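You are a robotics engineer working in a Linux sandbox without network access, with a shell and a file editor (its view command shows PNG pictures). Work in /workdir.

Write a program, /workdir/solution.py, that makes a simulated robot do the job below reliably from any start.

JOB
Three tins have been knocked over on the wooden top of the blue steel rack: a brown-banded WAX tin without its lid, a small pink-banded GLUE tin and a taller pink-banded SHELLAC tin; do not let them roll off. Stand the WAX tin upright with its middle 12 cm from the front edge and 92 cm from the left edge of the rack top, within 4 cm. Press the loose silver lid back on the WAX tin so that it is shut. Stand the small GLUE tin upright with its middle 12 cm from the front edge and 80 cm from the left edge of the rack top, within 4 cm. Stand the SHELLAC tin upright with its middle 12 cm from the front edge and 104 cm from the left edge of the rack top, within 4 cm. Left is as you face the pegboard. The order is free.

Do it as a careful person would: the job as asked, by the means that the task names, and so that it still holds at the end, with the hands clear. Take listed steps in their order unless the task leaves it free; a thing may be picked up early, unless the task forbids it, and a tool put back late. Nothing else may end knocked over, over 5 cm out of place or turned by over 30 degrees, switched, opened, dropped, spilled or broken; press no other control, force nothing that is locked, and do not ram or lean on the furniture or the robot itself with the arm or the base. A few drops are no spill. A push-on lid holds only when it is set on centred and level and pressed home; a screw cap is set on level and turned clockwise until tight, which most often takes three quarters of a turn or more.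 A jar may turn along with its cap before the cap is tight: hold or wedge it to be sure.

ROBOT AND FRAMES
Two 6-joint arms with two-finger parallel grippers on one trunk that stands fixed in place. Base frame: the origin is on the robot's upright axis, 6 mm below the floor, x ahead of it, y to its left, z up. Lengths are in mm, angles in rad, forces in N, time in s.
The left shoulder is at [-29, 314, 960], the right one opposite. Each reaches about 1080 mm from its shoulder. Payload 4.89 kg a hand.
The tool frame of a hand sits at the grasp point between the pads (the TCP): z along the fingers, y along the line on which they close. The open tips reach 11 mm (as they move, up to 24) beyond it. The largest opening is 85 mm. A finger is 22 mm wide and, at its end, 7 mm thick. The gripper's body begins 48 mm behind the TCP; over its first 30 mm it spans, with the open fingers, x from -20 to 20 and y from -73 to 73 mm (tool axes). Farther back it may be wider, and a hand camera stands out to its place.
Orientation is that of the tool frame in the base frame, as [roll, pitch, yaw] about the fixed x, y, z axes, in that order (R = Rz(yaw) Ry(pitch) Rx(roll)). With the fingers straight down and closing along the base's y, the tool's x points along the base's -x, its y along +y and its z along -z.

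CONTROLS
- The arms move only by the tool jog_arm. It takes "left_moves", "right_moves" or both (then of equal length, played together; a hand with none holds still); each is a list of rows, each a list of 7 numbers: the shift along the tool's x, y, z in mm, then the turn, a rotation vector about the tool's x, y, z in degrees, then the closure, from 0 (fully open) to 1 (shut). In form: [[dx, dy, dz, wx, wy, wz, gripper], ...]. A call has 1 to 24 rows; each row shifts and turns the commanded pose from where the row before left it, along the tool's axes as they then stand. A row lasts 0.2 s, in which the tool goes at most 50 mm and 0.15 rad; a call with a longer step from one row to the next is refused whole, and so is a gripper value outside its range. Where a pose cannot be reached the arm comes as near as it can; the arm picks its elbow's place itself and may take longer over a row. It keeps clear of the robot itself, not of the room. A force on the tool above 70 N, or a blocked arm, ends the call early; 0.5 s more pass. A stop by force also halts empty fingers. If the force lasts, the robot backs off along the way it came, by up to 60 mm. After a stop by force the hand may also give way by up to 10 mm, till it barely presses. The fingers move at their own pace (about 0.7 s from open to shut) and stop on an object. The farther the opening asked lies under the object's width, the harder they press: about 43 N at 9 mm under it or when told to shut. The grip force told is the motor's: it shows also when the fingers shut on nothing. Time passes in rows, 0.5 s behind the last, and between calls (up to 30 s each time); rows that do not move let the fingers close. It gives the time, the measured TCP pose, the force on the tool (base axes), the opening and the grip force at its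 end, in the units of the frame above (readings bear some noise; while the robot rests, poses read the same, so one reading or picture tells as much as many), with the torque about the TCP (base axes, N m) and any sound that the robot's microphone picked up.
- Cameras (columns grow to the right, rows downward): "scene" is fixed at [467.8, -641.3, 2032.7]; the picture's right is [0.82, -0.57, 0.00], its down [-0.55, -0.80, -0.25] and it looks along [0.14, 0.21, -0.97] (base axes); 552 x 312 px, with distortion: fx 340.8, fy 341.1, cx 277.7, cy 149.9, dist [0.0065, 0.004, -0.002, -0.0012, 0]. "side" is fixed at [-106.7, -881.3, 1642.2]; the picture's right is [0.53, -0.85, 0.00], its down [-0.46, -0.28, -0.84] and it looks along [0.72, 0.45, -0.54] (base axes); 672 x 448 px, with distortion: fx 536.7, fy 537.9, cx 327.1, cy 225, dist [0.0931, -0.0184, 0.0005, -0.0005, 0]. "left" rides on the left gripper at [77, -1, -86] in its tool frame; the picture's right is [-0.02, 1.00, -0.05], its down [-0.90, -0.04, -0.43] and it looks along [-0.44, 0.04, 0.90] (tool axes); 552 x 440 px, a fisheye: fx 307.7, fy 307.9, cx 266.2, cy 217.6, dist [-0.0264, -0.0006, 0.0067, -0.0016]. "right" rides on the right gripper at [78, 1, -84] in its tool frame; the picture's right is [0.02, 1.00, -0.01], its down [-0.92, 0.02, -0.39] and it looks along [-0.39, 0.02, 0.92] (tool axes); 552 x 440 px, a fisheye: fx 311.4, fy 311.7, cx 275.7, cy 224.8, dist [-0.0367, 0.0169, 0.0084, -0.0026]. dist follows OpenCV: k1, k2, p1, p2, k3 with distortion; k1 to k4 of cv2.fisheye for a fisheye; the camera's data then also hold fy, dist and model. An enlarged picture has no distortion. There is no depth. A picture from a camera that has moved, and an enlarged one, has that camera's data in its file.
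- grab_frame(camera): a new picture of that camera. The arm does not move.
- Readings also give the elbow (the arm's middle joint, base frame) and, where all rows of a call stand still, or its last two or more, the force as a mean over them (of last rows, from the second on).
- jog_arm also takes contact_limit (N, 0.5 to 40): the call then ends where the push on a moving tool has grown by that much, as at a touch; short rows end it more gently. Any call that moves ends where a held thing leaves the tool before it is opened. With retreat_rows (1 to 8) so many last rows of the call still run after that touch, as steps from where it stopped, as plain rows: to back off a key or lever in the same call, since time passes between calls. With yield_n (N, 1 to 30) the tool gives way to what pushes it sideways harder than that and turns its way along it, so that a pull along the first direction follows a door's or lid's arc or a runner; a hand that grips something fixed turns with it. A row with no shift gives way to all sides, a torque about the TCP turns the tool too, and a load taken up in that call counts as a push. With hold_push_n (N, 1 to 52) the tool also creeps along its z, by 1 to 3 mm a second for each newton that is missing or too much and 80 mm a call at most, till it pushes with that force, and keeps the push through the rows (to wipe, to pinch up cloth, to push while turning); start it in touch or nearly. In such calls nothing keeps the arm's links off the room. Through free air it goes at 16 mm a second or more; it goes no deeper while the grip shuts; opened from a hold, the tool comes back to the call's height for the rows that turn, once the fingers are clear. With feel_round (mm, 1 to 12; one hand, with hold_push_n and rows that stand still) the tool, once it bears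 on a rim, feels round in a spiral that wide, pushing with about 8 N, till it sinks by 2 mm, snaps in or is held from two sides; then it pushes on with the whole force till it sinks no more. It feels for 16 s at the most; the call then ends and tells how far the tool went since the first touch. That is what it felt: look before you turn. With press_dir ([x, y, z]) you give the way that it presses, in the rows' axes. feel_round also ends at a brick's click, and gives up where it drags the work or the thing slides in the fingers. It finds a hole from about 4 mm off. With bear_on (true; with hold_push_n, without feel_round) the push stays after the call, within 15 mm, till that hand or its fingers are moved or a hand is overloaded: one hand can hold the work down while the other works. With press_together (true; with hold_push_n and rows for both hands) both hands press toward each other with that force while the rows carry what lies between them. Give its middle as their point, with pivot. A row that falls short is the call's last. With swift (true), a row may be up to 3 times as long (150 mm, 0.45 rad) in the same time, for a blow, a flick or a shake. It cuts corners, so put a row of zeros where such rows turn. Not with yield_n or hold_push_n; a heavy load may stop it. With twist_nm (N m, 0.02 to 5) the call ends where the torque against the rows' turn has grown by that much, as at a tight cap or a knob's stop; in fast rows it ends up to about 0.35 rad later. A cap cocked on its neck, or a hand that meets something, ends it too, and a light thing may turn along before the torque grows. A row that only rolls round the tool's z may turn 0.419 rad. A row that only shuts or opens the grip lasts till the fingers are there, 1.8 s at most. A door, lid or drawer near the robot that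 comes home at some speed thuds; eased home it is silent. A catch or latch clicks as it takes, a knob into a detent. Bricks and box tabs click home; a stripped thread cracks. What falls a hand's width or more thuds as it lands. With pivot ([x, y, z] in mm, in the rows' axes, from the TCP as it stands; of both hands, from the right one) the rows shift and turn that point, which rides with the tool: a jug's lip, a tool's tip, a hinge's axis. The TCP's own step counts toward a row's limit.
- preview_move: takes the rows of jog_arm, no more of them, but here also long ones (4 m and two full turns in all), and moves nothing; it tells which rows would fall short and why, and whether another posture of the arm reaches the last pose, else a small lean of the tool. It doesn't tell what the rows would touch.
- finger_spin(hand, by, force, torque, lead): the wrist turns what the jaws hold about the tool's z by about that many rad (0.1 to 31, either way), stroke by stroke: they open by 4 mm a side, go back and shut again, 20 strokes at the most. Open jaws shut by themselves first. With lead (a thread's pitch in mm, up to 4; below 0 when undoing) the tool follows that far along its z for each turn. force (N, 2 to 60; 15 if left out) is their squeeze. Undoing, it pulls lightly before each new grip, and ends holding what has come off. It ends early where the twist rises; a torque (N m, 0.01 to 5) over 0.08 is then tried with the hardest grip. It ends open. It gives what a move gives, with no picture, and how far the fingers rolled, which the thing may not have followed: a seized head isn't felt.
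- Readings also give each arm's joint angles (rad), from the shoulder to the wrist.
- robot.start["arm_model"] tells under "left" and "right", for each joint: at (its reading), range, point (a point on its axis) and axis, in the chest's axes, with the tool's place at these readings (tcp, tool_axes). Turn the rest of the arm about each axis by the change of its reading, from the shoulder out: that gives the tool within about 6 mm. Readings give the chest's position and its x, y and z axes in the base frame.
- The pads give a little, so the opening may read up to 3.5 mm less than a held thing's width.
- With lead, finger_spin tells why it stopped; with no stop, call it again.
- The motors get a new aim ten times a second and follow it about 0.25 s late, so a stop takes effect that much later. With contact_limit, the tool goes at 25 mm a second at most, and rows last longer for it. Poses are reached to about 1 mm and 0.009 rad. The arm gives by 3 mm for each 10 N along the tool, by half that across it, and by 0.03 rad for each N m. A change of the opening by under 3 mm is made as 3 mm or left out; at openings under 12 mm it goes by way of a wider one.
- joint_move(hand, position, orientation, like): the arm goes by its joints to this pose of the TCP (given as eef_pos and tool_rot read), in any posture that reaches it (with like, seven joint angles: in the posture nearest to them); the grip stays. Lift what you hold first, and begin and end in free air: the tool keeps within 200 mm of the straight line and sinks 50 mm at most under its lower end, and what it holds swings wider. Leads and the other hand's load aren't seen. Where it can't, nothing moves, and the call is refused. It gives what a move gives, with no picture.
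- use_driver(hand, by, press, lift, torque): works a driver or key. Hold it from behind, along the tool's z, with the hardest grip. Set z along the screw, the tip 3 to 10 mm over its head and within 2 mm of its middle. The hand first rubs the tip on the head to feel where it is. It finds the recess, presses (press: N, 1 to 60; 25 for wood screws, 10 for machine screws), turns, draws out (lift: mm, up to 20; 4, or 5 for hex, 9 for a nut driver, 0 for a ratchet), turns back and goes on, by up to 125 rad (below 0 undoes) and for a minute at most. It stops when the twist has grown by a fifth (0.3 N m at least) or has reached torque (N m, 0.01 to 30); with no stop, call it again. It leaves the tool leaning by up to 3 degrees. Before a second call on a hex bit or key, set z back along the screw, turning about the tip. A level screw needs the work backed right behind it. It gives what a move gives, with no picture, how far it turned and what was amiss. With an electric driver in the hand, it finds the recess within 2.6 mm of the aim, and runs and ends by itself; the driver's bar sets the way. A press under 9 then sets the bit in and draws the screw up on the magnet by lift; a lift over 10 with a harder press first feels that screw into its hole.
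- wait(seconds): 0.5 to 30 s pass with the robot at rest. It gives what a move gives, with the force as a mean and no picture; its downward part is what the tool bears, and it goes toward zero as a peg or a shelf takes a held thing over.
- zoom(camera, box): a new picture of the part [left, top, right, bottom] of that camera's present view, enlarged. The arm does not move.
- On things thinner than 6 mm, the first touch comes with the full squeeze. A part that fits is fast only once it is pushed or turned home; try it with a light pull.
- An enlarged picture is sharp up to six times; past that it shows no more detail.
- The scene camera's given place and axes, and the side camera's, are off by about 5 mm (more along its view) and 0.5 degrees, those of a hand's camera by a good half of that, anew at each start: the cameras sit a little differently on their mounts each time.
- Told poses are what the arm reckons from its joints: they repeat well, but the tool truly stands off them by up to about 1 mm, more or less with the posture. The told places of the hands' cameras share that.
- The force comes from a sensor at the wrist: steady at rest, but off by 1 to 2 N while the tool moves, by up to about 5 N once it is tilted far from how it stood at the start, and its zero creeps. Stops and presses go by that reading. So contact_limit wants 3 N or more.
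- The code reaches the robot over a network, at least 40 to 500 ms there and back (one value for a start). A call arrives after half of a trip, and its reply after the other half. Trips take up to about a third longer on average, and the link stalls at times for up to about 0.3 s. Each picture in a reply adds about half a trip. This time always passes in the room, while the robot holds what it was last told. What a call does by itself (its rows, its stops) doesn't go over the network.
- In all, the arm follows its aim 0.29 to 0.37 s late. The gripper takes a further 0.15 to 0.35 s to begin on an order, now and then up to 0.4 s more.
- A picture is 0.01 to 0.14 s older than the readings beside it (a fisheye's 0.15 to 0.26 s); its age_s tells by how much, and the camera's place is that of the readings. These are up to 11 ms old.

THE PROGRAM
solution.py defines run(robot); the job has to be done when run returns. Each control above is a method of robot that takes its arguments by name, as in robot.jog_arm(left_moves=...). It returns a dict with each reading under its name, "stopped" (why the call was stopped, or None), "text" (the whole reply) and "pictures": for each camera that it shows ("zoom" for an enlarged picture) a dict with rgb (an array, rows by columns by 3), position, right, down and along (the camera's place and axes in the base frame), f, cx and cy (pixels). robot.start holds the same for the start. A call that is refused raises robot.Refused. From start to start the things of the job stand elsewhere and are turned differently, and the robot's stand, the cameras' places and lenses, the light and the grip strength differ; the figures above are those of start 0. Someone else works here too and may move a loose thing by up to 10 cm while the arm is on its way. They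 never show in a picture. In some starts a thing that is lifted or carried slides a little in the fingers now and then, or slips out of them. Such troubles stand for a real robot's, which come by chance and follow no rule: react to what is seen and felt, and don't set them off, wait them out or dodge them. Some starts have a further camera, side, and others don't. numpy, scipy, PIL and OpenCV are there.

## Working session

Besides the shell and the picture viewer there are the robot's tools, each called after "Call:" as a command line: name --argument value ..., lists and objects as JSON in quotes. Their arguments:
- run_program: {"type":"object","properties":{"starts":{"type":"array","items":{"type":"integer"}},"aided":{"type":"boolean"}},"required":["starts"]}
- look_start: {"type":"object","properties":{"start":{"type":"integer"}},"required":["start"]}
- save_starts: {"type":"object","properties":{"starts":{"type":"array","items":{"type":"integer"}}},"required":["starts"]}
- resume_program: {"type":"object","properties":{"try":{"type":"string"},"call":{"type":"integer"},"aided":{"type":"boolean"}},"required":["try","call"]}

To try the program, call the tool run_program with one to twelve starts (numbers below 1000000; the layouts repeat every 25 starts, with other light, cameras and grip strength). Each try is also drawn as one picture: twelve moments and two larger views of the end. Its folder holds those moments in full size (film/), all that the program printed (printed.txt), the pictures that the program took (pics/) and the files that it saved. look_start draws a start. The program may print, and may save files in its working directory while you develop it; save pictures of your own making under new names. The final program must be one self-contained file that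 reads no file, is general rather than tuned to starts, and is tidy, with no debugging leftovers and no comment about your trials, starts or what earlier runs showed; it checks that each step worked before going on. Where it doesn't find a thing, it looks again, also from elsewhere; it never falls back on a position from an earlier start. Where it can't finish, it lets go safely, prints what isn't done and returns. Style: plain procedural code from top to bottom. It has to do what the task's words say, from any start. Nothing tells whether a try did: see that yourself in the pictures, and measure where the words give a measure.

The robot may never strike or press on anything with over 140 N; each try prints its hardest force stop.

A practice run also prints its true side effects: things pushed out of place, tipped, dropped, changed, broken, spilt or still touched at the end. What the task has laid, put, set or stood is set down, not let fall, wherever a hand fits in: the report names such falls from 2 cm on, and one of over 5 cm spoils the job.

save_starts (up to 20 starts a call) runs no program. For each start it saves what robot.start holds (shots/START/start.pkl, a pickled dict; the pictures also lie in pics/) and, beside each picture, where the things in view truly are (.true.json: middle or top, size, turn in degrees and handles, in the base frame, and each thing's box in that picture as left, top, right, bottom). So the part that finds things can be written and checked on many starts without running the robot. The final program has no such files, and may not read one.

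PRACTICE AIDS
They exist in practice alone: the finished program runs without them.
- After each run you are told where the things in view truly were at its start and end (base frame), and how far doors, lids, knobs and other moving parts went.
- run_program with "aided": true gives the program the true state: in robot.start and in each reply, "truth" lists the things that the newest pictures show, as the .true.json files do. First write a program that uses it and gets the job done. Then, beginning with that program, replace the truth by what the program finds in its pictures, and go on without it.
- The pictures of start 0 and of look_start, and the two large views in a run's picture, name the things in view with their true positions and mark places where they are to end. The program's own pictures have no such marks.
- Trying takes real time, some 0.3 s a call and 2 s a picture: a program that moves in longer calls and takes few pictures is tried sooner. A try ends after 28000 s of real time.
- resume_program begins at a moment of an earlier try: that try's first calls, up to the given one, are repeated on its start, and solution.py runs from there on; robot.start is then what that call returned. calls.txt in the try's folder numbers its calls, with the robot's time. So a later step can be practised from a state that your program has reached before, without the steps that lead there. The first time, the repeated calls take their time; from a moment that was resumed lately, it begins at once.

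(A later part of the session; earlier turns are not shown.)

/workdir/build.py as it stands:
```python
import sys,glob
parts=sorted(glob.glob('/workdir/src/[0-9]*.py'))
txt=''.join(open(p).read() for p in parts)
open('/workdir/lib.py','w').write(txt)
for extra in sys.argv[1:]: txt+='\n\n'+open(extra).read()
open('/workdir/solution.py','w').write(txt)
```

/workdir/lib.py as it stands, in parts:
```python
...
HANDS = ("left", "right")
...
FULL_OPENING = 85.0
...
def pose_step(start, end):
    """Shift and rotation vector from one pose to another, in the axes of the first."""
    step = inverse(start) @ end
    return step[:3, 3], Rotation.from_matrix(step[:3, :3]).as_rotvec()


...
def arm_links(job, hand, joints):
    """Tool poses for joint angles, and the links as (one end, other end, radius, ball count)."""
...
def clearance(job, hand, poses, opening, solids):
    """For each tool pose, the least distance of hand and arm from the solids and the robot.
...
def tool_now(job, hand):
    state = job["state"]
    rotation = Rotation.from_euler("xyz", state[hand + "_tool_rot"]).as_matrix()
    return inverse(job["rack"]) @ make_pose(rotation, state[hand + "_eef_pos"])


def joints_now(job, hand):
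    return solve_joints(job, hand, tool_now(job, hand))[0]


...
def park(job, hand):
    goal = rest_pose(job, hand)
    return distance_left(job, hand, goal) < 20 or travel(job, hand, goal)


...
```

```bash
cd /workdir && cat src/50_cam.py src/60_fit.py src/75_look.py
```

```text
# ---------------------------------------------------------------- cameras

def camera_pose(picture):
    """Where a picture was taken from, in the base frame."""
    return make_pose(frame(picture["along"], picture["right"]), picture["position"])


def project(view, points):
    """Pixel columns and rows of points."""
    x, y, z = np.moveaxis((points - view["pose"][:3, 3]) @ view["pose"][:3, :3], -1, 0)
    aside, k = np.hypot(x, y) + 1e-9, view.get("dist", np.zeros(5))
    if view.get("model") == "fisheye":
        angle = np.minimum(np.arctan2(aside, z), 1.4)
        scale = angle * np.polyval([k[3], k[2], k[1], k[0], 1], angle ** 2) / aside
    else:
        slope = np.minimum(aside / np.maximum(z, 1e-3), 1.6)
        scale = slope * np.polyval([k[4], k[1], k[0], 1], slope ** 2) / aside
    return np.stack([view["f"] * scale * x + view["cx"],
                     view.get("fy", view["f"]) * scale * y + view["cy"]], -1)


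def sample(image, pixels):
    """Values of an image at any array of pixels; zero outside it."""
    flat = pixels.reshape(-1, 2).astype(np.float32)
    rows = np.resize(flat, (len(flat) // 512 + 1, 512, 2))
    values = cv2.remap(image, rows, None, cv2.INTER_LINEAR).reshape(-1, *image.shape[2:])
    return values[:len(flat)].reshape(pixels.shape[:-1] + image.shape[2:])


def tones(rgb, blur):
    """Lightness, red over green and green over blue, as logs."""
    red, green, blue = cv2.split(np.log(cv2.GaussianBlur(np.float32(rgb), (0, 0), blur) + 10))
    light = (red + green + blue) / 3
    return cv2.merge([light, red - green + 0.07 * light, green - blue + 0.14 * light])


def find_mount(job, hand, picture):
    """The camera's pose on the open hand, corrected by where it sees the pads' light flanks."""
    told = inverse(job["rack"] @ tool_now(job, hand)) @ camera_pose(picture)
    view, light = dict(picture, pose=told), tones(picture["rgb"], 1.5)[..., 0].copy()
    middle = opening_now(job, hand) / 2 + 4.1
    pairs = [((middle + 1.6 * side, z), (middle + 3.8 * side, z))
             for side in (-1, 1) for z in np.linspace(-22, -6, 5)]
    pairs += [((middle + y, -25.2), (middle + y, -28.0)) for y in (-1.5, -0.5, 0.5, 1.5)]
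    pairs += [((middle, z), (middle - 4.5, z)) for z in (0, 4)]
    points = np.array([[(12, side * y, z - 0.4) for y, z in pair] for pair in pairs for side in (-1, 1)])

    def contrast(offsets):
        seen = sample(light, project(view, points - offsets[:, None, None]))
        return np.clip(seen[..., 0] - seen[..., 1], -0.8, 0.8).mean(-1) - seen[..., 0].std(-1)

    offsets = grid(*[np.arange(-7.0, 7.5)] * 3)
    start = offsets[(contrast(offsets) - 0.001 * dot(offsets, offsets)).argmax()]
    offset, score = climb(contrast, start, [0.7] * 3)
    return shift(offset) @ told if score > 0.12 else told


def hand_mask(job, hand, view):
    """1 where a hand camera looks past its own hand."""
    free = np.ones(view["rgb"].shape[:2], np.float32)
    balls = hand_balls(opening_now(job, hand))
    balls = balls[balls[:, 2] > -90]
    directions = unit(grid(*[(-1, -0.3, 0.3, 1)] * 3))
    for centre, radius in zip(balls[:, :3], balls[:, 3]):
        pixels = project(dict(view, pose=job["mount"][hand]), centre + (radius + 2.5) * directions)
        cv2.fillConvexPoly(free, cv2.convexHull(np.int32(pixels)), 0)
    lit = np.float32(cv2.blur(view["rgb"].max(-1), (9, 9)) > 6)
    return free * cv2.erode(lit, np.ones((15, 15)), borderType=cv2.BORDER_CONSTANT, borderValue=0)


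def make_view(job, picture, hand=None):
    """A picture with its tones and its pose in the rack frame."""
    view = dict(picture, tone=tones(picture["rgb"], 0.9))
    if hand:
        view.update(pose=tool_now(job, hand) @ job["mount"][hand], free=hand_mask(job, hand, view))
    else:
        view.update(pose=inverse(job["rack"]) @ camera_pose(picture),
                    free=np.ones(picture["rgb"].shape[:2], np.float32))
    return view


def take_view(job, hand):
    return make_view(job, job["robot"].grab_frame(camera=hand)["pictures"][hand], hand)


def in_sight(view, points, solids):
    """Which points show in a view, hidden neither by the hand nor by one of the solids."""
    seen = sample(view["free"], project(view, points)) > 0.99
    way = view["pose"][:3, 3] - points
    steps = np.minimum(np.arange(8, 330, 8), np.linalg.norm(way, axis=-1, keepdims=True))
    rays = points[:, None] + steps[..., None] * unit(way)[:, None]
    for solid in solids:
        seen &= distance_to(solid, rays).min(-1) > 1
    return seen


def label_materials(view, solids):
    """Add to a view how likely each pixel shows each material."""
    top = grid(np.arange(20, RACK_LENGTH, 15), np.arange(15, 290, 15), [2])
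    top = top[sample(view["free"], project(view, top)) > 0.99]
    top = top[np.argsort(np.linalg.norm(top - view["pose"][:3, 3], axis=-1))[:1400]]
    bare = in_sight(view, top, solids) & (sample(view["rgb"], project(view, top)).max(-1) < 235)
    samples = sample(view["tone"], project(view, top[bare]))
    if len(samples) < 30:
        samples = view["tone"][view["free"] > 0]
    dim, bright = np.percentile(samples[:, 0], [10, 75])
    wood = np.median(samples[(samples[:, 0] >= dim) & (samples[:, 0] <= bright)], 0)
    tone = np.clip(view["tone"] - wood, [-1.2, -0.3, -0.5], [0.7, 0.45, 0.85]).astype(np.float32)
    chance = {name: np.exp(-0.5 * (((tone - np.float32(mean)) / np.float32(spread)) ** 2).sum(-1))
              for name, (mean, spread) in MATERIALS.items()}
    total = sum(chance.values()) + 0.003
    view["is"] = {name: view["free"] * value / total for name, value in chance.items()}


def viewing_pose(job, hand, eye, target):
    """A clear tool pose whose camera sees the target from near the eye point, and its cost."""
    offsets = grid((0, -60, -120, -200, -300, 60, 130), (0, -50, -110, -180), (0, -60, 60))
    eyes = np.array(eye, float) + offsets
    rolls = np.radians([0, -20, 20, -45, 45, -70, 70])
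    past_fingers = turn(X, -0.2)
    cameras = make_pose(frame(target - eyes, -X)[:, None] @ turn(Z, rolls) @ past_fingers, eyes[:, None])
    poses = cameras @ inverse(job["mount"][hand])
    gaps, joints = clearance(job, hand, poses, FULL_OPENING, surroundings(job))
    cost = np.linalg.norm(offsets, axis=-1)[:, None] + 70 * np.abs(rolls)
    cost += 200 * np.maximum(0, 0.6 - joints[..., 2]) + 200 * np.maximum(0, 0.6 - np.sin(joints[..., 4]))
    cost[gaps < 40] = np.inf
    best = np.unravel_index(cost.argmin(), cost.shape)
    return poses[best], cost[best]


# ---------------------------------------------------------------- fitting shapes to edges

def line_points(start, end, count):
    """Edge points along a line, in rows of place, direction and the step in tone (not known here)."""
    points = np.linspace(start, end, count + 2)[1:-1]
    return np.hstack([points, np.tile(unit(np.subtract(end, start)), (count, 1)), 0 * points])


def cylinder_outline(solid, eye):
    """The edges of a cylinder that show from an eye point, all in the cylinder's own frame."""
    radius, half = solid["half"]
    facing = np.arctan2(eye[1], eye[0])
    limit = np.arccos(min(1.0, radius / np.hypot(eye[0], eye[1])))
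    parts = []
    for side in (-1, 1) if limit > 0.5 else ():
        out = radius * arm_plane(facing + side * limit)[0]
        parts.append(line_points(out - half * Z, out + half * Z, int(half / 3)))
    angles = np.linspace(-np.pi, np.pi, 48, endpoint=False)
    out, along = arm_plane(facing + angles)
    for z, ring_radius, step in solid["rings"]:
        whole = abs(z) == half and eye[2] / z > 1
        ring = np.hstack([ring_radius * out + z * Z, along, np.tile(step, (len(out), 1))])
        parts.append(ring if whole else ring[np.abs(angles) < limit - 0.2])
    return np.vstack(parts)


def box_outline(solid, eye):
    half, parts = solid["half"], []
    for a, b in itertools.combinations(grid(*[(-1, 1)] * 3), 2):
        if (a != b).sum() == 1 and ((a == b) & (a * eye > half)).any():
            parts.append(line_points(a * half, b * half, int(half[a != b][0] / 5)))
    return np.vstack(parts)


def rack_outline(solid, eye):
    """The edges of the wooden top near the eye; the wood lies a little inside the steel frame."""
    corners = [(4, 3, 0), (RACK_LENGTH - 4, 3, 0), (RACK_LENGTH - 4, RACK_DEPTH - 5, 0), (4, RACK_DEPTH - 5, 0)]
    edges = np.vstack([line_points(corners[i - 1], corners[i], n) for i, n in enumerate((36, 120, 14, 60))])
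    return edges[np.abs(edges[:, 0] - eye[0]) < 520]


def find_edges(view, points, directions, steps, reach):
    """For model edge points: the nearest clear edge in the picture, its normal and its weight."""
    pixels = project(view, points)
    along = unit(project(view, points + directions) - pixels)
    across = along[:, ::-1] * [-1, 1]
    scale = view["f"] / np.linalg.norm(points.mean(0) - view["pose"][:3, 3])
    reach = max(2.5, reach * scale)
    offsets = np.arange(-int(2 * reach) - 3, int(2 * reach) + 4) / 2
    spots = pixels[:, None] + offsets[:, None] * across[:, None]
    profile = np.mean([sample(view["tone"], spots + k * along[:, None]) for k in (-2, 0, 2)], 0)
    change, expected = (profile[:, 4:] - profile[:, :-4]) * [1, 2, 2], unit(steps[:, None] * [1, 2, 2])
    strength = np.where(expected.any(-1), np.maximum(dot(change, expected), 0), np.linalg.norm(change, axis=-1))
    before, here, after = strength[:, :-2], strength[:, 1:-1], strength[:, 2:]
    offsets = offsets[3:-3]
    peaks = (here >= before) & (here > after)
    rating = peaks * np.minimum(here, 0.25) * np.exp(-0.7 * (offsets / reach) ** 2)
    pick = np.arange(len(points)), rating.argmax(1)
    nudge = (after - before)[pick] / (4 * np.maximum((2 * here - before - after)[pick], 1e-6))
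    found = pixels + (offsets[pick[1]] + np.clip(nudge, -0.25, 0.25))[:, None] * across
    weight = peaks[pick] * np.clip((here[pick] - 0.025) / 0.05, 0, 1) * sample(view["free"], found)
    return found, across, weight


def fit_edges(views, solid, slack, others, reaches=(9, 6, 4, 3)):
    """Shift, turn and scale a solid until its edges lie on those in the views.

    slack tells how far it may go: three shifts (mm), three turns (rad) and a share of each size.
    The result's "match" is the share of its visible outline that lies on an edge.
    """
    slack, first, change = np.array(slack, float), solid, np.zeros(len(slack))
    sizes = [0, 0, 1] if len(solid["half"]) == 2 else [0, 1, 2]

    def shaped(values):
        values = values * slack
        rotation = turn(values[3:6], 1.0) @ first["pose"][:3, :3]
        half = first["half"] * (1 + values[6:])
        rise = (half[-1] - first["half"][-1]) * abs(rotation[2, 2])
        return dict(first, half=half, pose=make_pose(rotation, first["pose"][:3, 3] + values[:3] + rise * Z))

    def misses(values, matches):
        now = shaped(values)
        return np.concatenate([
            dot(project(view, transform(now["pose"], local * now["half"][sizes])) - found, across) / blur
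            for view, local, blur, found, across, _ in matches])

    for reach in reaches:
        matches = []
        for view in views:
            eye = transform(inverse(solid["pose"]), view["pose"][None, :3, 3])[0]
            edge = solid["outline"](solid, eye)
            edge = edge[in_sight(view, transform(solid["pose"], edge[:, :3]), others)]
            if len(edge) > 8:
                points = transform(solid["pose"], edge[:, :3])
                blur = 1 + 0.3 * view["f"] / np.linalg.norm(points.mean(0) - view["pose"][:3, 3])
                edges = find_edges(view, points, edge[:, 3:6] @ solid["pose"][:3, :3].T, edge[:, 6:], reach)
                matches.append((view, edge[:, :3] / solid["half"][sizes], blur, *edges))
        if not matches:
            return dict(first, match=0.0)
        weight = np.concatenate([match[-1] for match in matches])
        change = least_squares(lambda v: np.concatenate([weight * misses(v, matches), np.repeat(v / 2, 24)]),
                               change, loss="cauchy", f_scale=max(1.0, reach / 4), max_nfev=12).x
        solid = shaped(change)
    return dict(solid, match=np.mean(weight * (np.abs(misses(change, matches)) < 1.5)))


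# ---------------------------------------------------------------- finding the rack

def front_edge_evidence(views, spots, inward):
    """How much each spot looks like the top's front edge: warm wood behind it, none before it."""
    votes, seen = 0, 0
    for view in views:
        probes = [spots + depth * inward for depth in (14, 50, 110)] + [spots - 10 * inward - 10 * Z]
        pixels = project(view, np.array(probes))
        warmth = sample(view["tone"][..., 1] + view["tone"][..., 2], pixels)
        free = sample(view["free"], pixels).min(0)
        step = warmth[:3].min(0) - warmth[3] - 0.5 * np.abs(warmth[0] - warmth[1])
        votes, seen = votes + free * (np.clip(step, 0, 0.3) - 0.1), seen + free
    return votes / np.sqrt(np.maximum(seen, 1))


def find_front_edge(views):
    """A rack frame somewhere on the front edge, from views in the base frame, or None."""
    def evidence(lines, stations):
        inward, leftward = arm_plane(lines[:, 0, None])
        spots = lines[:, 1, None, None] * inward - stations[:, None] * leftward + RACK_HEIGHT_ABOUT * Z
        return front_edge_evidence(views, spots, inward)

    def score(lines):
        return evidence(lines, np.arange(-900.0, 1500.0, 50.0)).clip(-0.03).sum(-1)

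    lines = grid(np.radians(np.arange(-80, 80, 1.5)), np.arange(300, 900, 10))
    line, strength = climb(score, lines[score(lines).argmax()], [0.01, 5])
    if strength < 1.5:
        return None
    inward, leftward = arm_plane(line[0])
    return make_pose(frame(Z, -leftward), line[1] * inward + RACK_HEIGHT_ABOUT * Z)


def find_left_end(views, places):
    """The place along the front edge where the blue beam, the posts and the top's end put it."""
    beam = grid(np.arange(10, RACK_LENGTH, 20), [0], [-36])
    posts = grid([20, RACK_LENGTH / 2, RACK_LENGTH - 20], [0], np.arange(-100, -300, -25))
    ends = grid([3, RACK_LENGTH - 3], np.arange(20, 230, 20), [0])
    offsets = places[:, None, None] * X
    votes, seen, end_score = 0, 0, 0
    for view in views:
        steel = np.vstack([beam, posts]) + offsets
        beside = np.vstack([np.tile([0, 14, 65], (len(beam), 1)), np.tile(55 * X, (len(posts), 1))])
        pixels = project(view, np.array([steel, steel - beside, steel + beside]))
        warmth = sample(view["tone"][..., 1] + view["tone"][..., 2], pixels)
        free = sample(view["free"], pixels).min(0) * (view["pose"][1, 3] < -60)
        votes = votes + free * (np.clip(warmth[1:].min(0) - warmth[0], 0, 0.3) - 0.1)
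        seen = seen + free
        pixels = project(view, np.array([ends + offsets - 7 * X, ends + offsets + 7 * X]))
        step = np.linalg.norm(np.diff(sample(view["tone"], pixels), axis=0)[0], axis=-1)
        end_score += 3 * np.median(np.minimum(step, 0.3) * sample(view["free"], pixels).min(0), -1)
    score = (votes / np.sqrt(np.maximum(seen, 1))).sum(-1) + end_score
    score += 0.3 * front_edge_evidence(views, beam * X + offsets, Y).sum(-1)
    global DBG; DBG=score
    return places[ndimage.gaussian_filter1d(score, 1.5).argmax()]


def move_rack(job, views, change):
    """Correct the rack frame and carry the views and things over into it."""
    job["rack"] = job["rack"] @ change
    for item in views + list(job["things"].values()):
        item["pose"] = inverse(change) @ item["pose"]


def refine_rack(job, views):
    """Fit the rack frame to the top's edges; tell how well they matched."""
    move_rack(job, views, shift(find_left_end(views, np.arange(-400.0, 400.0, 4.0)) * X))
    top = {"pose": np.eye(4), "half": np.ones(3), "outline": rack_outline}
    top = fit_edges(views, top, [20, 20, 15, 0, 0, 0.03, 0, 0, 0], [shelves()], (20, 14, 10, 6, 4))
    move_rack(job, views, top["pose"])
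    return top["match"]


# ---------------------------------------------------------------- looking round

def find_rack(job):
    """Set the rack frame roughly; where the rack doesn't show, tip the hands and look again."""
    robot = job["robot"]
    pictures = robot.start["pictures"]
    for _ in range(3):
        views = [make_view(job, pictures[hand], hand) for hand in HANDS] + [make_view(job, pictures["scene"])]
        edge = find_front_edge(views)
        if edge is not None:
            move_rack(job, views, edge)
            move_rack(job, views, shift(find_left_end(views, np.arange(-1600.0, 400.0, 8.0)) * X))
            return True
        for hand in HANDS:
            jog(job, hand, [[0, 0, -10, 0, 7, 0]] * 3)
        pictures = {camera: robot.grab_frame(camera=camera)["pictures"][camera] for camera in (*HANDS, "scene")}
    return False


def survey(job):
    """Look over the whole top, each time from somewhat other places, and find all things anew."""
    unseen = {"unseen": box(np.eye(4), [0, 0, 0], [RACK_LENGTH, RACK_DEPTH, 230])}
    job["things"] = job["things"] or unseen
    if not all([park(job, hand) for hand in reversed(HANDS)]):
        return False
    job["things"], views = unseen, []
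    aside = (0, 70, -70)[job["surveys"] % 3] * X
    job["surveys"] += 1
    for eye, target in np.array(SURVEY, float):
        nearer = min(HANDS, key=lambda side: np.linalg.norm(transform(job["rack"], eye[None]) - mirror(side)[:3, :3] @ ARM_FOOT))
        hand = "left" if eye[0] < 600 else "right" if eye[0] > 800 else nearer
        park(job, other_hand(hand))
        pose, cost = viewing_pose(job, hand, eye + aside, target)
        if cost < np.inf and travel(job, hand, pose):
            views.append(take_view(job, hand))
    if not views:
        return False
    if job["rack match"] < GOOD_MATCH:
        job["rack match"] = refine_rack(job, views)
    job["things"] = find_things(views, job["shut"])
    return job["rack match"] >= GOOD_MATCH


def confirm(job, view, name):
    """Fit a thing anew to one close view; tell whether it is still about where it was."""
    known = job["things"][name]
    seen = refit([view], known, others_than(job, name), 3)
    if seen["match"] < GOOD_MATCH or np.linalg.norm((seen["pose"] - known["pose"])[:3, 3]) > 12:
        return False
    job["things"][name] = seen
    return True


def is_unchanged(job, view):
    """Tell whether the things that a view shows from near are still where they were."""
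    for name, known in job["things"].items():
        others = others_than(job, name) + [shelves()]
        eye = transform(inverse(known["pose"]), view["pose"][None, :3, 3])[0]
        edges = transform(known["pose"], known["outline"](known, eye)[:, :3])
        if np.linalg.norm(eye) < 450 and in_sight(view, edges, others).mean() > 0.4:
            seen = refit([view], known, others, 3)
            moved = np.linalg.norm((seen["pose"] - known["pose"])[:3, 3]) - 0.025 * np.linalg.norm(eye)
            if known["match"] > GOOD_MATCH and (seen["match"] < 0.45 or moved > 10):
                return False
    return True


def look_in_hand(job, view, move):
    """Find how the held thing now sits in the fingers; tell whether it showed clearly."""
    hand, name = move["hand"], move["name"]
    solid, view = job["things"][name], dict(view, pose=job["mount"][hand])
    held, slack = inverse(move["hold"]), [10, 2, 10, 0, 0.2, 0, 0, 0]
    sinking = tool_now(job, hand)[2, :3] * [-1, 0, -1]
    best = fit_edges([view], dict(solid, pose=held), slack, [], (2, 2, 1.5, 1.5))
    for slide, swing in itertools.product((0, 10, 20), (0, -0.25, 0.25, -0.5, 0.5)):
        if best["match"] > 0.8:
            break
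        guess = dict(solid, pose=make_pose(turn(Y, swing), slide * sinking) @ held)
        seen = fit_edges([view], guess, slack, [], (5, 4, 3, 2, 1.5))
        if seen["match"] > best["match"] + 0.08:
            best = seen
    if best["match"] > GOOD_MATCH:
        move["hold"] = inverse(best["pose"])
    solid["pose"] = tool_now(job, hand) @ inverse(move["hold"])
    return best["match"] > GOOD_MATCH
```

```bash
cd /workdir && cat src/70_find.py; cat dev/rec.py; cat rv.py
```

```text
# ---------------------------------------------------------------- finding the things

def side_patch(radius, low, high, rings):
    """Points on a band round a cylinder, in rows of place, normal and area."""
    angles, levels = grid(np.linspace(0, 2 * np.pi, 12, endpoint=False), (np.arange(rings) + 0.5) / rings).T
    out = arm_plane(angles + levels)[0]
    area = np.full(len(out), 2 * np.pi * radius * (high - low) / len(out))
    return np.column_stack([radius * out + np.outer(low + levels * (high - low), Z), out, area])


def end_patch(radius, z):
    index = np.arange(14)
    places = radius * np.sqrt((index + 0.5) / 14)[:, None] * arm_plane(2.4 * index)[0] + z * Z
    return np.column_stack([places, np.tile(np.sign(z) * Z, (14, 1)), np.full(14, np.pi * radius ** 2 / 14)])


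def halo_patch(radius, half):
    """Points beside a cylinder, with normals that make them count where they show next to it."""
    shell = side_patch(radius + 20, -half, half, 2)
    along = np.cross(Z, shell[:, 3:6])
    areas = (0.16 * radius * half, 0.16 * radius * half, 0.08 * radius ** 2, 0.08 * radius ** 2)
    return np.vstack([np.column_stack([shell[:, :3], normal + 0 * along, np.full(len(shell), area)])
                      for normal, area in zip((along, -along, Z, -Z), areas)])


def appearance(name, lidded=False):
    """A tin or the lid: its solid, and its surface as patches with the materials that they show."""
    def step(upper, lower):
        return np.subtract(MATERIALS[lower][0], MATERIALS[upper][0])

    if name == "lid":
        half = LID_HEIGHT / 2
        metal = np.vstack([end_patch(LID_RADIUS, half), side_patch(LID_RADIUS, -half, half, 1)])
        return cylinder(np.eye(4), LID_RADIUS, LID_HEIGHT), [(metal, "metal"), (halo_patch(LID_RADIUS, half), "around")]
    radius, body, lid, band = TINS[name]
    is_open = name == "wax" and not lidded
    half = (body if is_open else body + lid) / 2
    band_foot, band_top, label_top = body * np.array([0.105, 0.41, 0.92]) - half
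    solid = dict(cylinder(np.eye(4), radius, 2 * half), lid_from=np.inf if is_open else body - half)
    if is_open:
        solid["rings"][1] = (half, radius - 2.9, step("brown", "metal"))
    solid["rings"] += [(band_foot, radius, step(band, "metal")), (band_top, radius, step("paper", band)),
                       (label_top, radius, step("metal", "paper"))]
    return solid, [(side_patch(radius, band_foot, band_top, 3), band),
                   (side_patch(radius, band_top, label_top, 3), "paper"),
                   (np.vstack([side_patch(radius, label_top, half, 1), end_patch(radius, -half)]), "metal"),
                   (end_patch(radius, half), "brown" if is_open else "metal"),
                   (halo_patch(radius, half), "around")]


def unexplained(view, solids):
    """1 where none of the solids shows; and the same, but only against the rack top."""
    weight = view["free"].copy()
    for solid in solids:
        weight *= 1 - silhouette(view, solid)
    return weight, weight * silhouette(view, box(np.eye(4), [0, 6, -1], [RACK_LENGTH, RACK_DEPTH - 15, 0]))


def evidence_maps(view, explained):
    """For each material, how much each pixel speaks for it; nothing where a found thing shows."""
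    shows, (weight, on_top) = view["is"], unexplained(view, explained)
    against = 0.6 * shows["wood"] + 0.4 * shows["carton"] + 0.4
    for_it = {"metal": shows["metal"] + 0.8 * shows["paper"], "pink": shows["pink"] + 0.15 * shows["paper"],
              "paper": shows["paper"] + 0.8 * shows["metal"] + 0.4 * shows["blue"],
              "brown": shows["brown"] + 0.6 * shows["carton"], "yellow": shows["yellow"]}
    maps = {name: weight * (1.4 * value - against) for name, value in for_it.items()}
    return dict(maps, around=on_top * -(shows["metal"] + shows["paper"]))


def carton_maps(view, explained):
    """How much each pixel looks like card, and how warm its colour is, with labels painted over."""
    def painted_over(image, outside):
        image = np.where(on_top > 0.5, cv2.blur(image, (3, 3)), np.float32(outside))
        return cv2.morphologyEx(image, cv2.MORPH_CLOSE, cv2.getStructuringElement(cv2.MORPH_ELLIPSE, (33, 33)))

    weight, on_top = unexplained(view, explained)
    on_top *= 1 - cv2.dilate(view["is"]["yellow"], np.ones((7, 7)))
    card = painted_over(view["is"]["carton"], 0)
    warmth = painted_over(view["tone"][..., 1] + view["tone"][..., 2], -1)
    label = view["is"]["paper"] + view["is"]["metal"]
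    return {"top": on_top * (1.5 * card - 0.4) - 0.1 * weight, "warmth": cv2.merge([warmth, on_top]),
            "side": on_top * (1.5 * np.maximum(card, label) - 0.4) - 0.1 * weight}


def silhouette(view, solid):
    """1 where a solid shows in a view."""
    half = solid["half"]
    if len(half) == 2:
        angles, levels = grid(np.linspace(0, 2 * np.pi, 24), (-1, 1)).T
        pieces = [half[0] * arm_plane(angles)[0] + np.outer(levels * half[1], Z)]
    else:
        cuts = np.linspace(-1, 1, int(half[0] / 30) + 2)
        pieces = [grid(pair, (-1, 0, 1), (-1, 1)) * half for pair in zip(cuts, cuts[1:])]
    mask = np.zeros_like(view["free"])
    for piece in pieces:
        cv2.fillConvexPoly(mask, cv2.convexHull(np.int32(project(view, transform(solid["pose"], piece)))), 1)
    return mask


def surface_evidence(views, maps, patches, poses):
    """How much of a surface's area in sight (mm2) agrees with the views, and that whole area.

    The poses may also stretch the surface. Both results are means over the views, nearer ones first.
    """
    stretch = np.linalg.norm(poses[:, :3, :3], axis=1)
    agreeing, whole, weights = 0, 0, 1e-3
    for view, evidence in zip(views, maps):
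        to_eye = view["pose"][:3, 3] - poses[:, :3, 3]
        weight = sample(view["free"], project(view, poses[:, :3, 3])) * np.minimum(1, 2.5e5 / dot(to_eye, to_eye))
        if not weight.any():
            continue
        local_eye = (unit(to_eye)[:, None] @ poses[:, :3, :3])[:, 0] / stretch ** 2 * stretch.prod(-1)[:, None]
        for patch, material in patches:
            area = np.maximum(local_eye @ patch[:, 3:6].T, 0) * patch[:, 6] * weight[:, None]
            agreeing = agreeing + dot(area, sample(evidence[material], project(view, transform(poses, patch[:, :3]))))
            whole = whole + area.sum(-1) * (material != "around")
        weights = weights + weight
    return agreeing / (weights + 0.3) + np.zeros(len(poses)), whole / (weights + 0.3) + np.ones(len(poses))


def carton_score(views, maps, values, depth):
    """How well boxes (x, y, heading, half sizes) show as card that is warmer than the wood beside it."""
    halves = np.clip(values[:, 3:], *CARTON_HALVES)
    poses = make_pose(turn(Z, values[:, 2]), np.column_stack([values[:, :2], halves[:, 2]]))
    points = grid(*[(-1, -0.75, -0.25, 0.25, 0.75, 1)] * 3)
    outward = np.trunc(points)
    on_face, on_edge = (np.abs(outward).sum(-1) == count for count in (1, 2))
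    faces = np.column_stack([points, outward, np.full(len(points), 0.25)])[on_face]
    stretched = poses * np.column_stack([halves, np.ones(len(halves))])[:, None]
    patches = [(faces[faces[:, 5] > 0], "top"), (faces[faces[:, 5] == 0], "side")]
    area = surface_evidence(views, maps, patches, stretched)[0]
    probes = np.array([transform(poses, points[on_edge] * halves[:, None] + step * outward[on_edge])
                       for step in (-depth, depth)])
    steps, seen = 0, 20
    for view, evidence in zip(views, maps):
        eye = transform(inverse(poses), view["pose"][None, :3, 3])
        outline = (eye * outward[on_edge] > halves[:, None]).sum(-1) == 1
        inside, outside = sample(evidence["warmth"], project(view, probes))
        weight = outline * inside[..., 1] * outside[..., 1] * np.minimum(1, 2.5e5 / dot(eye, eye))
        steps = steps + dot(weight, np.clip((inside - outside)[..., 0] / 0.15, -1, 1))
        seen = seen + weight.sum(-1)
    return steps / seen + area / 50000


def find_carton(views, explained):
    maps = [carton_maps(view, explained) for view in views]

    def refined(values, depth):
        return climb(lambda tries: carton_score(views, maps, tries, depth), values,
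                     depth * np.array([1, 1, 0.012, 0.5, 0.5, 0.25]), rounds=6)

    usual = np.mean(CARTON_HALVES, 0)[:, None]
    seeds = []
    for heading in np.radians(np.arange(-90, 90, 20)):
        tries = grid(np.arange(100, RACK_LENGTH - 80, 30), np.arange(60, 280, 30), [heading], *usual)
        scores = carton_score(views, maps, tries, 24)
        seeds.append((scores.max(), tries[scores.argmax()]))
    seeds = [refined(seed, 12) for _, seed in sorted(seeds, key=lambda seed: -seed[0])[:3]]
    best, score = refined(max(seeds, key=lambda seed: seed[1])[0], 5)
    half = np.clip(best[3:], *CARTON_HALVES)
    return dict(box(make_pose(turn(Z, best[2]), [*best[:2], half[2]]), -half, half, 2), score=score) if score > 0.25 else None


def find_candles(views, explained):
    patches = [(np.vstack([side_patch(1, -1, 1, 6), end_patch(1, 1)]), "yellow")]

    def poses(values):
        halves = np.clip(values[:, [2, 2, 3]], [35, 35, 38], [46, 46, 75])
        return make_pose(np.eye(3) * halves[:, None], np.column_stack([values[:, :2], halves[:, 2]]))

    def score(values):
        """What a candle there would add, less twice what speaks against it."""
        return (surface_evidence(views, maps, patches, poses(values))[0]
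                + 2 * surface_evidence(views, doubts, patches, poses(values))[0])

    candles = []
    tries = grid(np.arange(40, RACK_LENGTH, 20), np.arange(30, 330, 20), [40], (45, 65))
    while len(candles) < 5:
        maps = [evidence_maps(view, explained + candles) for view in views]
        doubts = [{"yellow": np.minimum(evidence["yellow"], 0)} for evidence in maps]
        best, area = climb(score, tries[score(tries).argmax()], [12, 12, 2, 8])
        if area < 1000:
            break
        pose = poses(best[None])[0]
        candles.append(cylinder(shift(pose[:3, 3]), pose[0, 0], 2 * pose[2, 2], 3))
    return candles


def resting_poses(solid, values):
    """Poses of a cylinder from rows of x, y, heading, lean (0 upright) and the height it rests on."""
    x, y, heading, lean, floor = values.T
    radius, half = solid["half"]
    z = floor + radius * np.abs(np.sin(lean)) + half * np.abs(np.cos(lean))
    return make_pose(turn(Z, heading) @ turn(Y, lean), np.column_stack([x, y, z]))


def search_thing(views, maps, name, lidded, supports, others):
    """Likely places of a tin or the lid, standing or lying on the top or on one of the supports."""
    solid, patches = appearance(name, lidded)
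    stances = [(0, 0)]
    if name != "lid":
        stances += [(0, np.pi)] + [(heading, np.pi / 2) for heading in np.arange(16) * np.pi / 8]
    floor = grid(np.arange(20, RACK_LENGTH, 12), np.arange(4, RACK_DEPTH - 30, 12), [0])
    spots = np.vstack([floor] + [floor[distance_to(support, floor + support["pose"][2, 3] * Z) < 30]
                                 + (support["pose"][2, 3] + support["half"][-1]) * Z for support in supports])
    middles = spots + min(solid["half"]) * Z
    bare = sum(sample(view["is"]["wood"] + view["is"]["yellow"], project(view, middles)) for view in views)
    spots = spots[bare < 0.45 * sum(sample(view["free"], project(view, middles)) for view in views)]
    tries = np.array([(x, y, *stance, height) for x, y, height in spots for stance in stances]).reshape(-1, 5)

    def score(values):
        poses = resting_poses(solid, values)
        area = surface_evidence(views, maps, patches, poses)[0]
        for other in others:
            area -= 100 * np.maximum(0, min(solid["half"]) - 8 - distance_to(other, poses[:, :3, 3]))
        return area

    found, scores = [], score(tries) if len(tries) else np.zeros(1)
    while len(found) < 4 and scores.max() > 0:
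        seed = tries[scores.argmax()]
        scores[(np.abs(tries - seed)[:, [0, 1, 3, 4]] < [50, 50, 1, 20]).all(-1)] = 0
        best, area = climb(score, seed, [7, 7, 0.2, 0, 4 * (seed[4] > 0)], 5, 80)
        pose = resting_poses(solid, best[None])
        found.append(dict(solid, pose=pose[0], area=area, share=area / surface_evidence(views, maps, patches, pose)[1][0]))
    return found


def is_upright(solid):
    return solid["pose"][2, 2] > 0.95


def is_lying(solid):
    return abs(solid["pose"][2, 2]) < 0.5


def underside(solid, poses):
    """The height of a cylinder's lowest point in each of the poses."""
    radius, half = solid["half"]
    return poses[..., 2, 3] - half * np.abs(poses[..., 2, 2]) - radius * np.hypot(poses[..., 0, 2], poses[..., 1, 2])


def refit(views, solid, others, height_slack=0.0):
    """Fit a resting thing to the edges in the views."""
    slack = [25, 25, height_slack, 0, 0, 0.3 * is_lying(solid), *0 * solid["half"]]
    return fit_edges(views, solid, slack, others)


def find_things(views, lidded):
    """Everything on the rack top, by name."""
    for view in views:
        label_materials(view, [])
    carton = find_carton(views, [])
    things, wanted = {}, list(TINS) + ([] if lidded else ["lid"])
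    while wanted:
        maps = [evidence_maps(view, things.values()) for view in views]
        supports = [carton] if carton else []
        others = supports + list(things.values())
        names = [name for name in wanted if name != "lid"] or ["lid"]
        if names == ["lid"]:
            supports = [solid for solid in others if is_upright(solid)]
        options = [(name, solid) for name in names for solid in search_thing(views, maps, name, lidded, supports, others)]
        options = [(name, refit(views, solid, others, 8)) for name, solid in
                   sorted(options, key=lambda option: -option[1]["area"])[:5] if solid["share"] > 0.12]
        options = [option for option in options if option[1]["match"] > GOOD_MATCH]
        if options:
            name, things[name] = max(options, key=lambda option: option[1]["area"] * option[1]["match"] ** 2)
            names = [name]
        wanted = [name for name in wanted if name not in names]
    for number, candle in enumerate(find_candles(views, list(things.values()))):
        things[f"candle {number}"] = candle
    carton = find_carton(views, list(things.values())) or carton
    if carton:
        slack = [8, 8, 0, 0, 0, 0.1, 0.05, 0.05, 0.08]
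        things["carton"] = fit_edges(views, carton, slack, list(things.values()), (9, 6, 4))
    for name, solid in things.items():
        others = [other for other in things.values() if other is not solid]
        if name.startswith("candle"):
            things[name] = fit_edges(views, solid, [12, 12, 0, 0, 0, 0, 0.08, 0.12], others)
        elif name != "carton":
            things[name] = refit(views, solid, others, 8)
    return things
import pickle, time, sys, types, traceback
sys.modules['lib']=types.ModuleType('lib')
for _f in (box_outline,cylinder_outline): _f.__module__='lib'; setattr(sys.modules['lib'],_f.__name__,_f)
np.set_printoptions(suppress=True,precision=1,linewidth=200)
LOG=open('log.txt','w'); REC={'surveys':[],'confirm':[],'inhand':[],'fails':[]}; G={'truth':[],'job':None,'n':0}
def log(*a): print(f"[{G['job']['state']['t'] if G['job'] else 0:.0f}s #{G['n']}]",*a,file=LOG,flush=True)
class Spy:
    def __init__(s,r): s.r=r; s.start=r.start; s.Refused=r.Refused
    def __getattr__(s,n):
        def f(**k):
            o=getattr(s.r,n)(**k); G['n']+=1
            if n=='grab_frame': G['truth']=o.get('truth',[])
            if o.get('heard'): log('  HEARD',n,o['heard'])
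            h='left' if 'left_moves' in k else 'right'
            if o.get('stopped') and 'as much as was asked' not in o['stopped']: log('  STOPPED',o['stopped'][:150],o[h+'_opening'])
            if 'hold_push_n' in k: log('  press',k['hold_push_n'],o[h+'_wrist_force'],o[h+'_eef_pos'],o[h+'_opening'])
            return o
        return f
def true_c(job,name):
    T={t['name']:t for t in G['truth'] if 'centre' in t}; k='wax tin lid' if name=='lid' else name+' tin'
    if k not in T: return None
    return transform(inverse(job['rack']),np.array([T[k]['centre']],float))[0],T[k]['tilt']
def err(job,name):
    t=true_c(job,name); s=job['things'].get(name)
    if t is None or s is None: return ''
    c=s['pose'][:3,3]-(0 if name=='lid' else (s['half'][1]-TINS[name][1]/2))*s['pose'][:3,2]
    return f"err {c-t[0]} tilt {np.degrees(np.arccos(min(1,s['pose'][2,2]))):.1f}/{t[1]}"
def slim(v):
    o={k:x for k,x in v.items() if k not in('tone','is','free')}; o['free']=v['free']>0.5; return o
def copyjob(job): return pickle.loads(pickle.dumps({k:({a:b for a,b in v.items() if a not in('pictures',)} if k=='state' else v) for k,v in job.items() if k!='robot'}))
def where(s): return f"{np.int32(s['pose'][:3,3])}"+('' if s['pose'][2,2]>.9 else f"L{np.degrees(np.arctan2(s['pose'][1,2],s['pose'][0,2])):.0f}" if s['pose'][2,2]>-.9 else 'INV')
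def wrap(name,after=None,before=None):
    f=globals()[name]
    def g(*a,**k):
        b=before(*a) if before else None
        r=f(*a,**k)
        if after: after(r,b,*a)
        return r
    globals()[name]=g
wrap('find_rack',before=lambda job:G.update(job=job))
wrap('take_view',lambda r,b,job,h:r.update(truth=G['truth'],hand=h,n=G['n']))
wrap('fit_edges',lambda r,b,*a:G.update(match=r['match'],fits=G.get('fits',0)+1,best=max(G.get('best',0),r['match'])))
def _ft(r,b,views,lidded):
    REC['surveys'].append(dict(views=[slim(v) for v in views],job=copyjob(G['job']),things=pickle.loads(pickle.dumps(r))))
    log('SURVEY',' '.join(f"{n[:4]}{where(s)}{s['match']:.2f}" if 'candle' not in n else 'c' for n,s in r.items()),f"rack {G['job']['rack match']:.2f}")
wrap('find_things',_ft)
def _cf(r,b,job,view,name):
    REC['confirm'].append(dict(view=slim(view),job=b,name=name,ok=r))
    log('  confirm',name,r,f"{G['match']:.2f}",'moved',(job['things'][name]['pose']-b['things'][name]['pose'])[:3,3],err(job,name))
wrap('confirm',_cf,lambda job,v,n:copyjob(job))
def _ih(r,b,job,view,move):
    REC['inhand'].append(dict(view=slim(view),job=b[0],move=b[1],ok=r)); d,w=pose_step(inverse(b[1]['hold']),inverse(move['hold']))
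    log('  in hand',move['name'],r,f"{G['best']:.2f} x{G['fits']}",d,f'{np.degrees(np.linalg.norm(w)):.1f}°',err(job,move['name']))
wrap('look_in_hand',_ih,lambda job,v,m:(G.update(fits=0,best=0),(copyjob(job),dict(m)))[1])
def _mm0(job,m):
    H=m['hold']; log('MOVE',m['name'],m['hand'],f"cost {m['cost']:.0f} lean {np.degrees(np.arccos(-H[2,2])):.0f} z{H[2,3]:.0f}",m['openings'][0],where({'pose':m['start']}),'->',where({'pose':m['end']})); return copyjob(job)
def _mm(r,b,job,m):
    log('  =>',r); G.setdefault('sum',[]).append(m['name'][0]+m['hand'][0].upper()+'~'*(m['openings']==(0,0))+('' if r else '!'))
wrap('make_move',_mm,_mm0)
def _nm(r,b,job):
    if r is None and left_to_do(job): log('NO PLAN',left_to_do(job)); REC['fails'].append(copyjob(job)); G.setdefault('sum',[]).append('noplan')
wrap('next_move',_nm)
for _n in ('pick_up','carry','lower','centre_lid','park','travel','close_in','press_home','is_unchanged'):
    wrap(_n,(lambda n:lambda r,b,*a:None if r else log('  FAILED',n))(_n))
wrap('lower',lambda r,b,job,h,d:log('  lowered',f'{b-tool_now(job,h)[2,3]:.1f} of {d:.1f}',opening_now(job,h)),lambda job,h,d:tool_now(job,h)[2,3])
wrap('set_grip',lambda r,b,job,h,o:log('  shut',opening_now(job,h),job['state'][h+'_finger_force'],job['state'][h+'_wrist_force']) if o==0 else None)
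_run=run
def run(robot):
    REC['start']=robot.start
    try: _run(Spy(robot))
    except Exception: log(traceback.format_exc()); print('CRASH',traceback.format_exc()[-300:])
    finally:
        pickle.dump(REC,open('rec.pkl','wb')); print(' '.join(G.get('sum',[])),'surveys',len(REC['surveys']))
import pickle,glob,sys
from lib import *
np.set_printoptions(suppress=True,precision=1,linewidth=200)
def rec(run): return pickle.load(open(f'/workdir/runs/{run}/rec.pkl','rb'))
def fat(v): return dict(v,tone=tones(v['rgb'],.9),free=np.float32(v['free']))
def true_c(job,view,name):
    T={t['name']:t for t in view['truth'] if 'centre' in t}; k='wax tin lid' if name=='lid' else name+' tin'
    return (transform(inverse(job['rack']),np.array([T[k]['centre']],float))[0],T[k]['tilt']) if k in T else (None,None)
def body_c(name,s): return s['pose'][:3,3]-(0 if name=='lid' else (s['half'][1]-TINS[name][1]/2))*s['pose'][:3,2]
def draw(v,things,col=(0,255,0),im=None):
    im=v['rgb'][:,:,::-1].copy() if im is None else im
    for s in things:
        eye=transform(inverse(s['pose']),v['pose'][None,:3,3])[0]
        e=(cylinder_outline if len(s['half'])==2 else box_outline)(s,eye)
        for q in project(v,transform(s['pose'],e[:,:3])): cv2.circle(im,tuple(np.int32(q*8)),7,col,-1,cv2.LINE_AA,3)
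    return im
def sheet(ims,n=3,f='/tmp/a.png',k=1):
    ims=[np.ascontiguousarray(i[::-1,::-1]) for i in ims]; ims+=[0*ims[0]]*(-len(ims)%n)
    cv2.imwrite(f,cv2.resize(np.vstack([np.hstack(ims[i:i+n]) for i in range(0,len(ims),n)]),None,fx=k,fy=k,interpolation=cv2.INTER_AREA))
```

```bash
cd /workdir && cat t_plan.py t_fuzz.py topview.py; cat solution.py | tail -60; ls runs | tail -20
```

```text
from ds import *
import time,sys
from multiprocessing import Pool
def load_job(s):
    d=load(s); job=pickle.load(open(f'/tmp/job{s}.pkl','rb')); M=inverse(job['rack'])@d['rack']
    M[2,3]=0
    for n in DIM: job['things'][n]=dict(appearance(n)[0],pose=M@true_pose(d,n))
    t=d['T']['wicks box']; h=np.array(t['size'])/2
    job['things']['carton']=box(M@make_pose(turn(Z,np.radians(t['ryaw'])),t['c']),-h,h,2)
    for h in HANDS: job['state']=state_of(h,job['rack']@rest_pose(job,h),job['state'])
    job.update({'failed grips':[],'failures':[],'undone':0,'shut':False}); return job
def where(P): return f"({P[0,3]:.0f},{P[1,3]:.0f}"+(')' if P[2,2]>.9 else f",L{np.degrees(np.arctan2(P[1,2],P[0,2])):.0f})" if P[2,2]>-.9 else ',INV)')
def desc(job,m):
    H=m['hold']; so=surroundings(job,m['name']); g=[clearance(job,m['hand'],(m[k]@H)[None],o,so)[0][0] for k,o in zip(('start','end'),m['openings'])]
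    return f"{m['name'][0]}{m['hand'][0].upper()} c{m['cost']:.0f} a{np.degrees(np.arccos(-H[2,2])):.0f} z{H[2,3]:.0f} g{g[0]:.0f}"
def play(job):
    o=''
    for k in range(16):
        if not left_to_do(job): return True,o
        m=next_move(job)
        if not m: return False,o+' STUCK '+' '.join(n+where(job['things'][n]['pose']) for n in left_to_do(job))
        o+=desc(job,m)
        if free_path(job,m['hand'],backed_off(m['start']@m['hold'])) is None: o+=' NOPATH | '; job['failed grips'].append(m['start']@m['hold']); continue
        job['undone']+=m['name'] not in left_to_do(job); n=m['name']; job['things'][n]['pose']=m['end']
        if n=='lid' and m['end'][2,3]>30:
            job['shut']=True; del job['things']['lid']; job['things']['wax']=dict(appearance('wax',True)[0],pose=shift(9.5*Z)@job['things']['wax']['pose'])
        elif n=='lid' or np.linalg.norm(m['end'][:2,3]-GOALS[n])>1: o+='>'+where(m['end'])
        o+=' | '
    return False,o+' LOOP'
def one(s):
    t0=time.time(); return f'{s:2d} '+play(load_job(s))[1]+f'{time.time()-t0:.0f}s'
if __name__=='__main__': print('\n'.join(Pool(2).map(one,[int(a) for a in sys.argv[1:]] or STARTS,1)))
from t_plan import *
def make(k):
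    r=np.random.default_rng(k); s=STARTS[k%len(STARTS)]; job=load_job(s); mode=('move','drop')[r.integers(2)]
    n=r.choice([*TINS,'lid'] if mode=='move' else list(TINS)); so=job['things'][n]; P0=so['pose']
    for o in TINS:
        if o!=n and r.random()<.5:
            P=shift([*GOALS[o],job['things'][o]['half'][1]])
            if room_at(job,o,P[None])[0]>20: job['things'][o]['pose']=P
    for _ in range(500):
        if mode=='move':
            P=make_pose(turn(Z,r.normal(0,.5))@P0[:3,:3],P0[:3,3]+r.uniform(20,100)*arm_plane(np.array(r.uniform(0,7)))[0])
            if underside(so,P0)>20 and distance_to(job['things']['carton'],(P[:3,3]*[1,1,0]+40*Z)[None])[0]>-10: continue
        else:
            c=P0[:2,3]+r.uniform(.1,.9)*(GOALS[n]-P0[:2,3])+r.uniform(-1,1,2)*[110,190]
            P=resting_poses(so,np.array([[*c,r.uniform(0,7),np.pi/2,0]]))[0]
        if 20<P[1,3] and thing_gaps(so,P[None],others_than(job,n)+[dict(furniture()[2],margin=0)]).min()>0: break
    else: P=P0
    so['pose']=P; return job,f'{k} L{s} {mode} {n}{where(P)}: '
def one(k):
    job,o=make(k); t=time.time(); ok,txt=play(job); return ok,o+txt+f' {time.time()-t:.0f}s',txt.count('|')
if __name__=='__main__':
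    R=Pool(2).map(one,range(int(sys.argv[1]),int(sys.argv[2])) if len(sys.argv)==3 else map(int,sys.argv[1:]),1)
    print(sum(r[0] for r in R),'of',len(R))
    for ok,o,n in R:
        if not ok or n>8: print(o if len(o)<200 else o[:45]+' ... '+o[-120:],n)
from t_fuzz import *
def top(job,label):
    im=np.full((400,560,3),255,np.uint8); k=.4
    P=lambda p:tuple(np.int32([(p[0]-200)*k,(400-p[1])*k]))
    cv2.rectangle(im,P((0,0)),P((1690,360)),(0,0,0)); cv2.line(im,P((0,230)),P((1690,230)),(180,180,180))
    for n,s in job['things'].items():
        h=s['half']
        pts=grid(*[(-1,1)]*3)*h if len(h)==3 else np.vstack([h[0]*arm_plane(np.arange(24)*.26)[0]+z*Z for z in(-h[1],h[1])])
        col={'wax':(20,70,140),'glue':(200,100,255),'shellac':(0,0,255),'lid':(120,120,120),'carton':(100,160,200)}.get(n,(0,200,220))
        cv2.polylines(im,[cv2.convexHull(np.array([P(p) for p in transform(s['pose'],pts)]))],True,col,2)
        if n in TINS: cv2.circle(im,P(transform(s['pose'],h[1]*Z[None])[0]),3,col,-1)
    B=inverse(job['rack'])
    for h in HANDS: cv2.circle(im,P(transform(B@mirror(h),ARM_FOOT[None])[0]),12,(255,0,0),2)
    cv2.putText(im,label,(5,390),0,.55,(0,0,0)); return im
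if __name__=='__main__':
    ims=[top(*make(int(k))) for k in sys.argv[1:]]; ims+=[ims[0]*0]*(-len(ims)%3)
    cv2.imwrite('/tmp/a.png',np.vstack([np.hstack(ims[i:i+3]) for i in range(0,len(ims),3)]))
def run(robot):
    s=robot.start; print(s['left_joint angles'],s['left_eef_pos'],s['left_wrist_force'],s['right_joint angles'])
    rows=[[0,0,-6,0,0,0,0]]+[[0,0,-12,0,0,0,0]]*5
    print(robot.preview_move(left_moves=rows)['text'][:500])
    r=robot.jog_arm(left_moves=rows); print(r['stopped'],r['left_joint angles'],r['left_wrist_force'])
007_start45
008_start0
009_start0
010_start0
011_start0
011_start14
011_start2
011_start23
012_start100
012_start102
012_start105
012_start113
012_start114
012_start118
012_start119
012_start120
013_start100
014_start100
016_start102
017_start102
```

```bash
cd /workdir && cat > dev/probe_self.py <<'EOF'
import pickle
def run(robot):
    job={"robot": robot, "state": robot.start, "rack": np.eye(4), "things": {}, "opening": dict.fromkeys(HANDS, FULL_OPENING), "heard": ""}
    global surroundings
    surroundings=lambda job,without=None:[]
    for h in reversed(HANDS): print(park(job,h))
    r=np.random.default_rng(1); out=[]
    while len(out)<700:
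        h=HANDS[len(out)%2]
        q=r.uniform([-.8,-.3,.3,-1.1,.3,-2.98],[1.5,1.3,2.7,4.1,2.84,2.98])
        if len(out)<12: h='left'; q=np.array([0.49,0.74,1.61,2.55,2.61,-1.8])-[.15*len(out),0,0,0,0,0]
        q0=joints_now(job,h); Q=np.linspace(q0,q,25); P=arm_links(job,h,Q)[0]; P[0]=tool_now(job,h)
        if clearance(job,h,P,85,[])[0].min()<=0: continue
        if not (780<P[-1,2,3]<1400 and P[-1,0,3]>250): continue
        rows=[[*map(float,d),*map(float,np.degrees(w)),0] for d,w in (pose_step(a,b) for a,b in zip(P,P[1:]))]
        try: o=robot.preview_move(**{h+'_moves':rows}); t=o['text']
        except robot.Refused as e: t='REFUSED '+str(e)
        if len(out)<2: print(o.keys(),t)
        out.append((h,Q,t))
    pickle.dump(out,open('self.pkl','wb'))
EOF
python build.py dev/probe_self.py
```

```text
(no output)
```

Call:
run_program --starts '[0]'

```text
start 0: the program ran to its end; ended at 151 s after 702 calls; force stops 0; side effects: none; picture: runs/018_start0/film.png
truly, at the start (base frame, mm): wax tin middle [715.0, -246.0, 969.0], turned -90.0 degrees; steel rack top top [730.0, -434.0, 821.0], turned -90.0 degrees; glue tin middle [630.0, -246.0, 945.0], turned -90.0 degrees; shellac tin middle [660.0, -822.0, 855.0], turned -94.0 degrees; glue tin lid middle [630.0, -246.0, 988.0], turned -90.0 degrees
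truly, at the end (base frame, mm): wax tin middle [715.0, -246.0, 969.0], turned -90.0 degrees; steel rack top top [730.0, -434.0, 821.0], turned -90.0 degrees; glue tin middle [630.0, -246.0, 945.0], turned -90.0 degrees; shellac tin middle [660.0, -822.0, 855.0], turned -94.0 degrees; glue tin lid middle [630.0, -246.0, 988.0], turned -90.0 degrees
True
True
dict_keys(['stopped', 'text', 'left hand would fall short', 'pictures']) left hand would fall short: row 24 (row 24: the arm would meet the robot's body; short by 20.0 mm and 0.07 rad; no clear posture reaches the last pose from here; it does with the tool turned by [0.07, 0.105, 0.227] rad about the base axes)
dict_keys(['stopped', 'text', 'left hand would fall short', 'pictures']) left hand would fall short: row 24 (row 24: the arm would meet the robot's body; short by 18.0 mm and 0.07 rad; no clear posture reaches the last pose from here; it does with the tool turned by [0.052, 0.122, 0.227] rad about the base axes)
```

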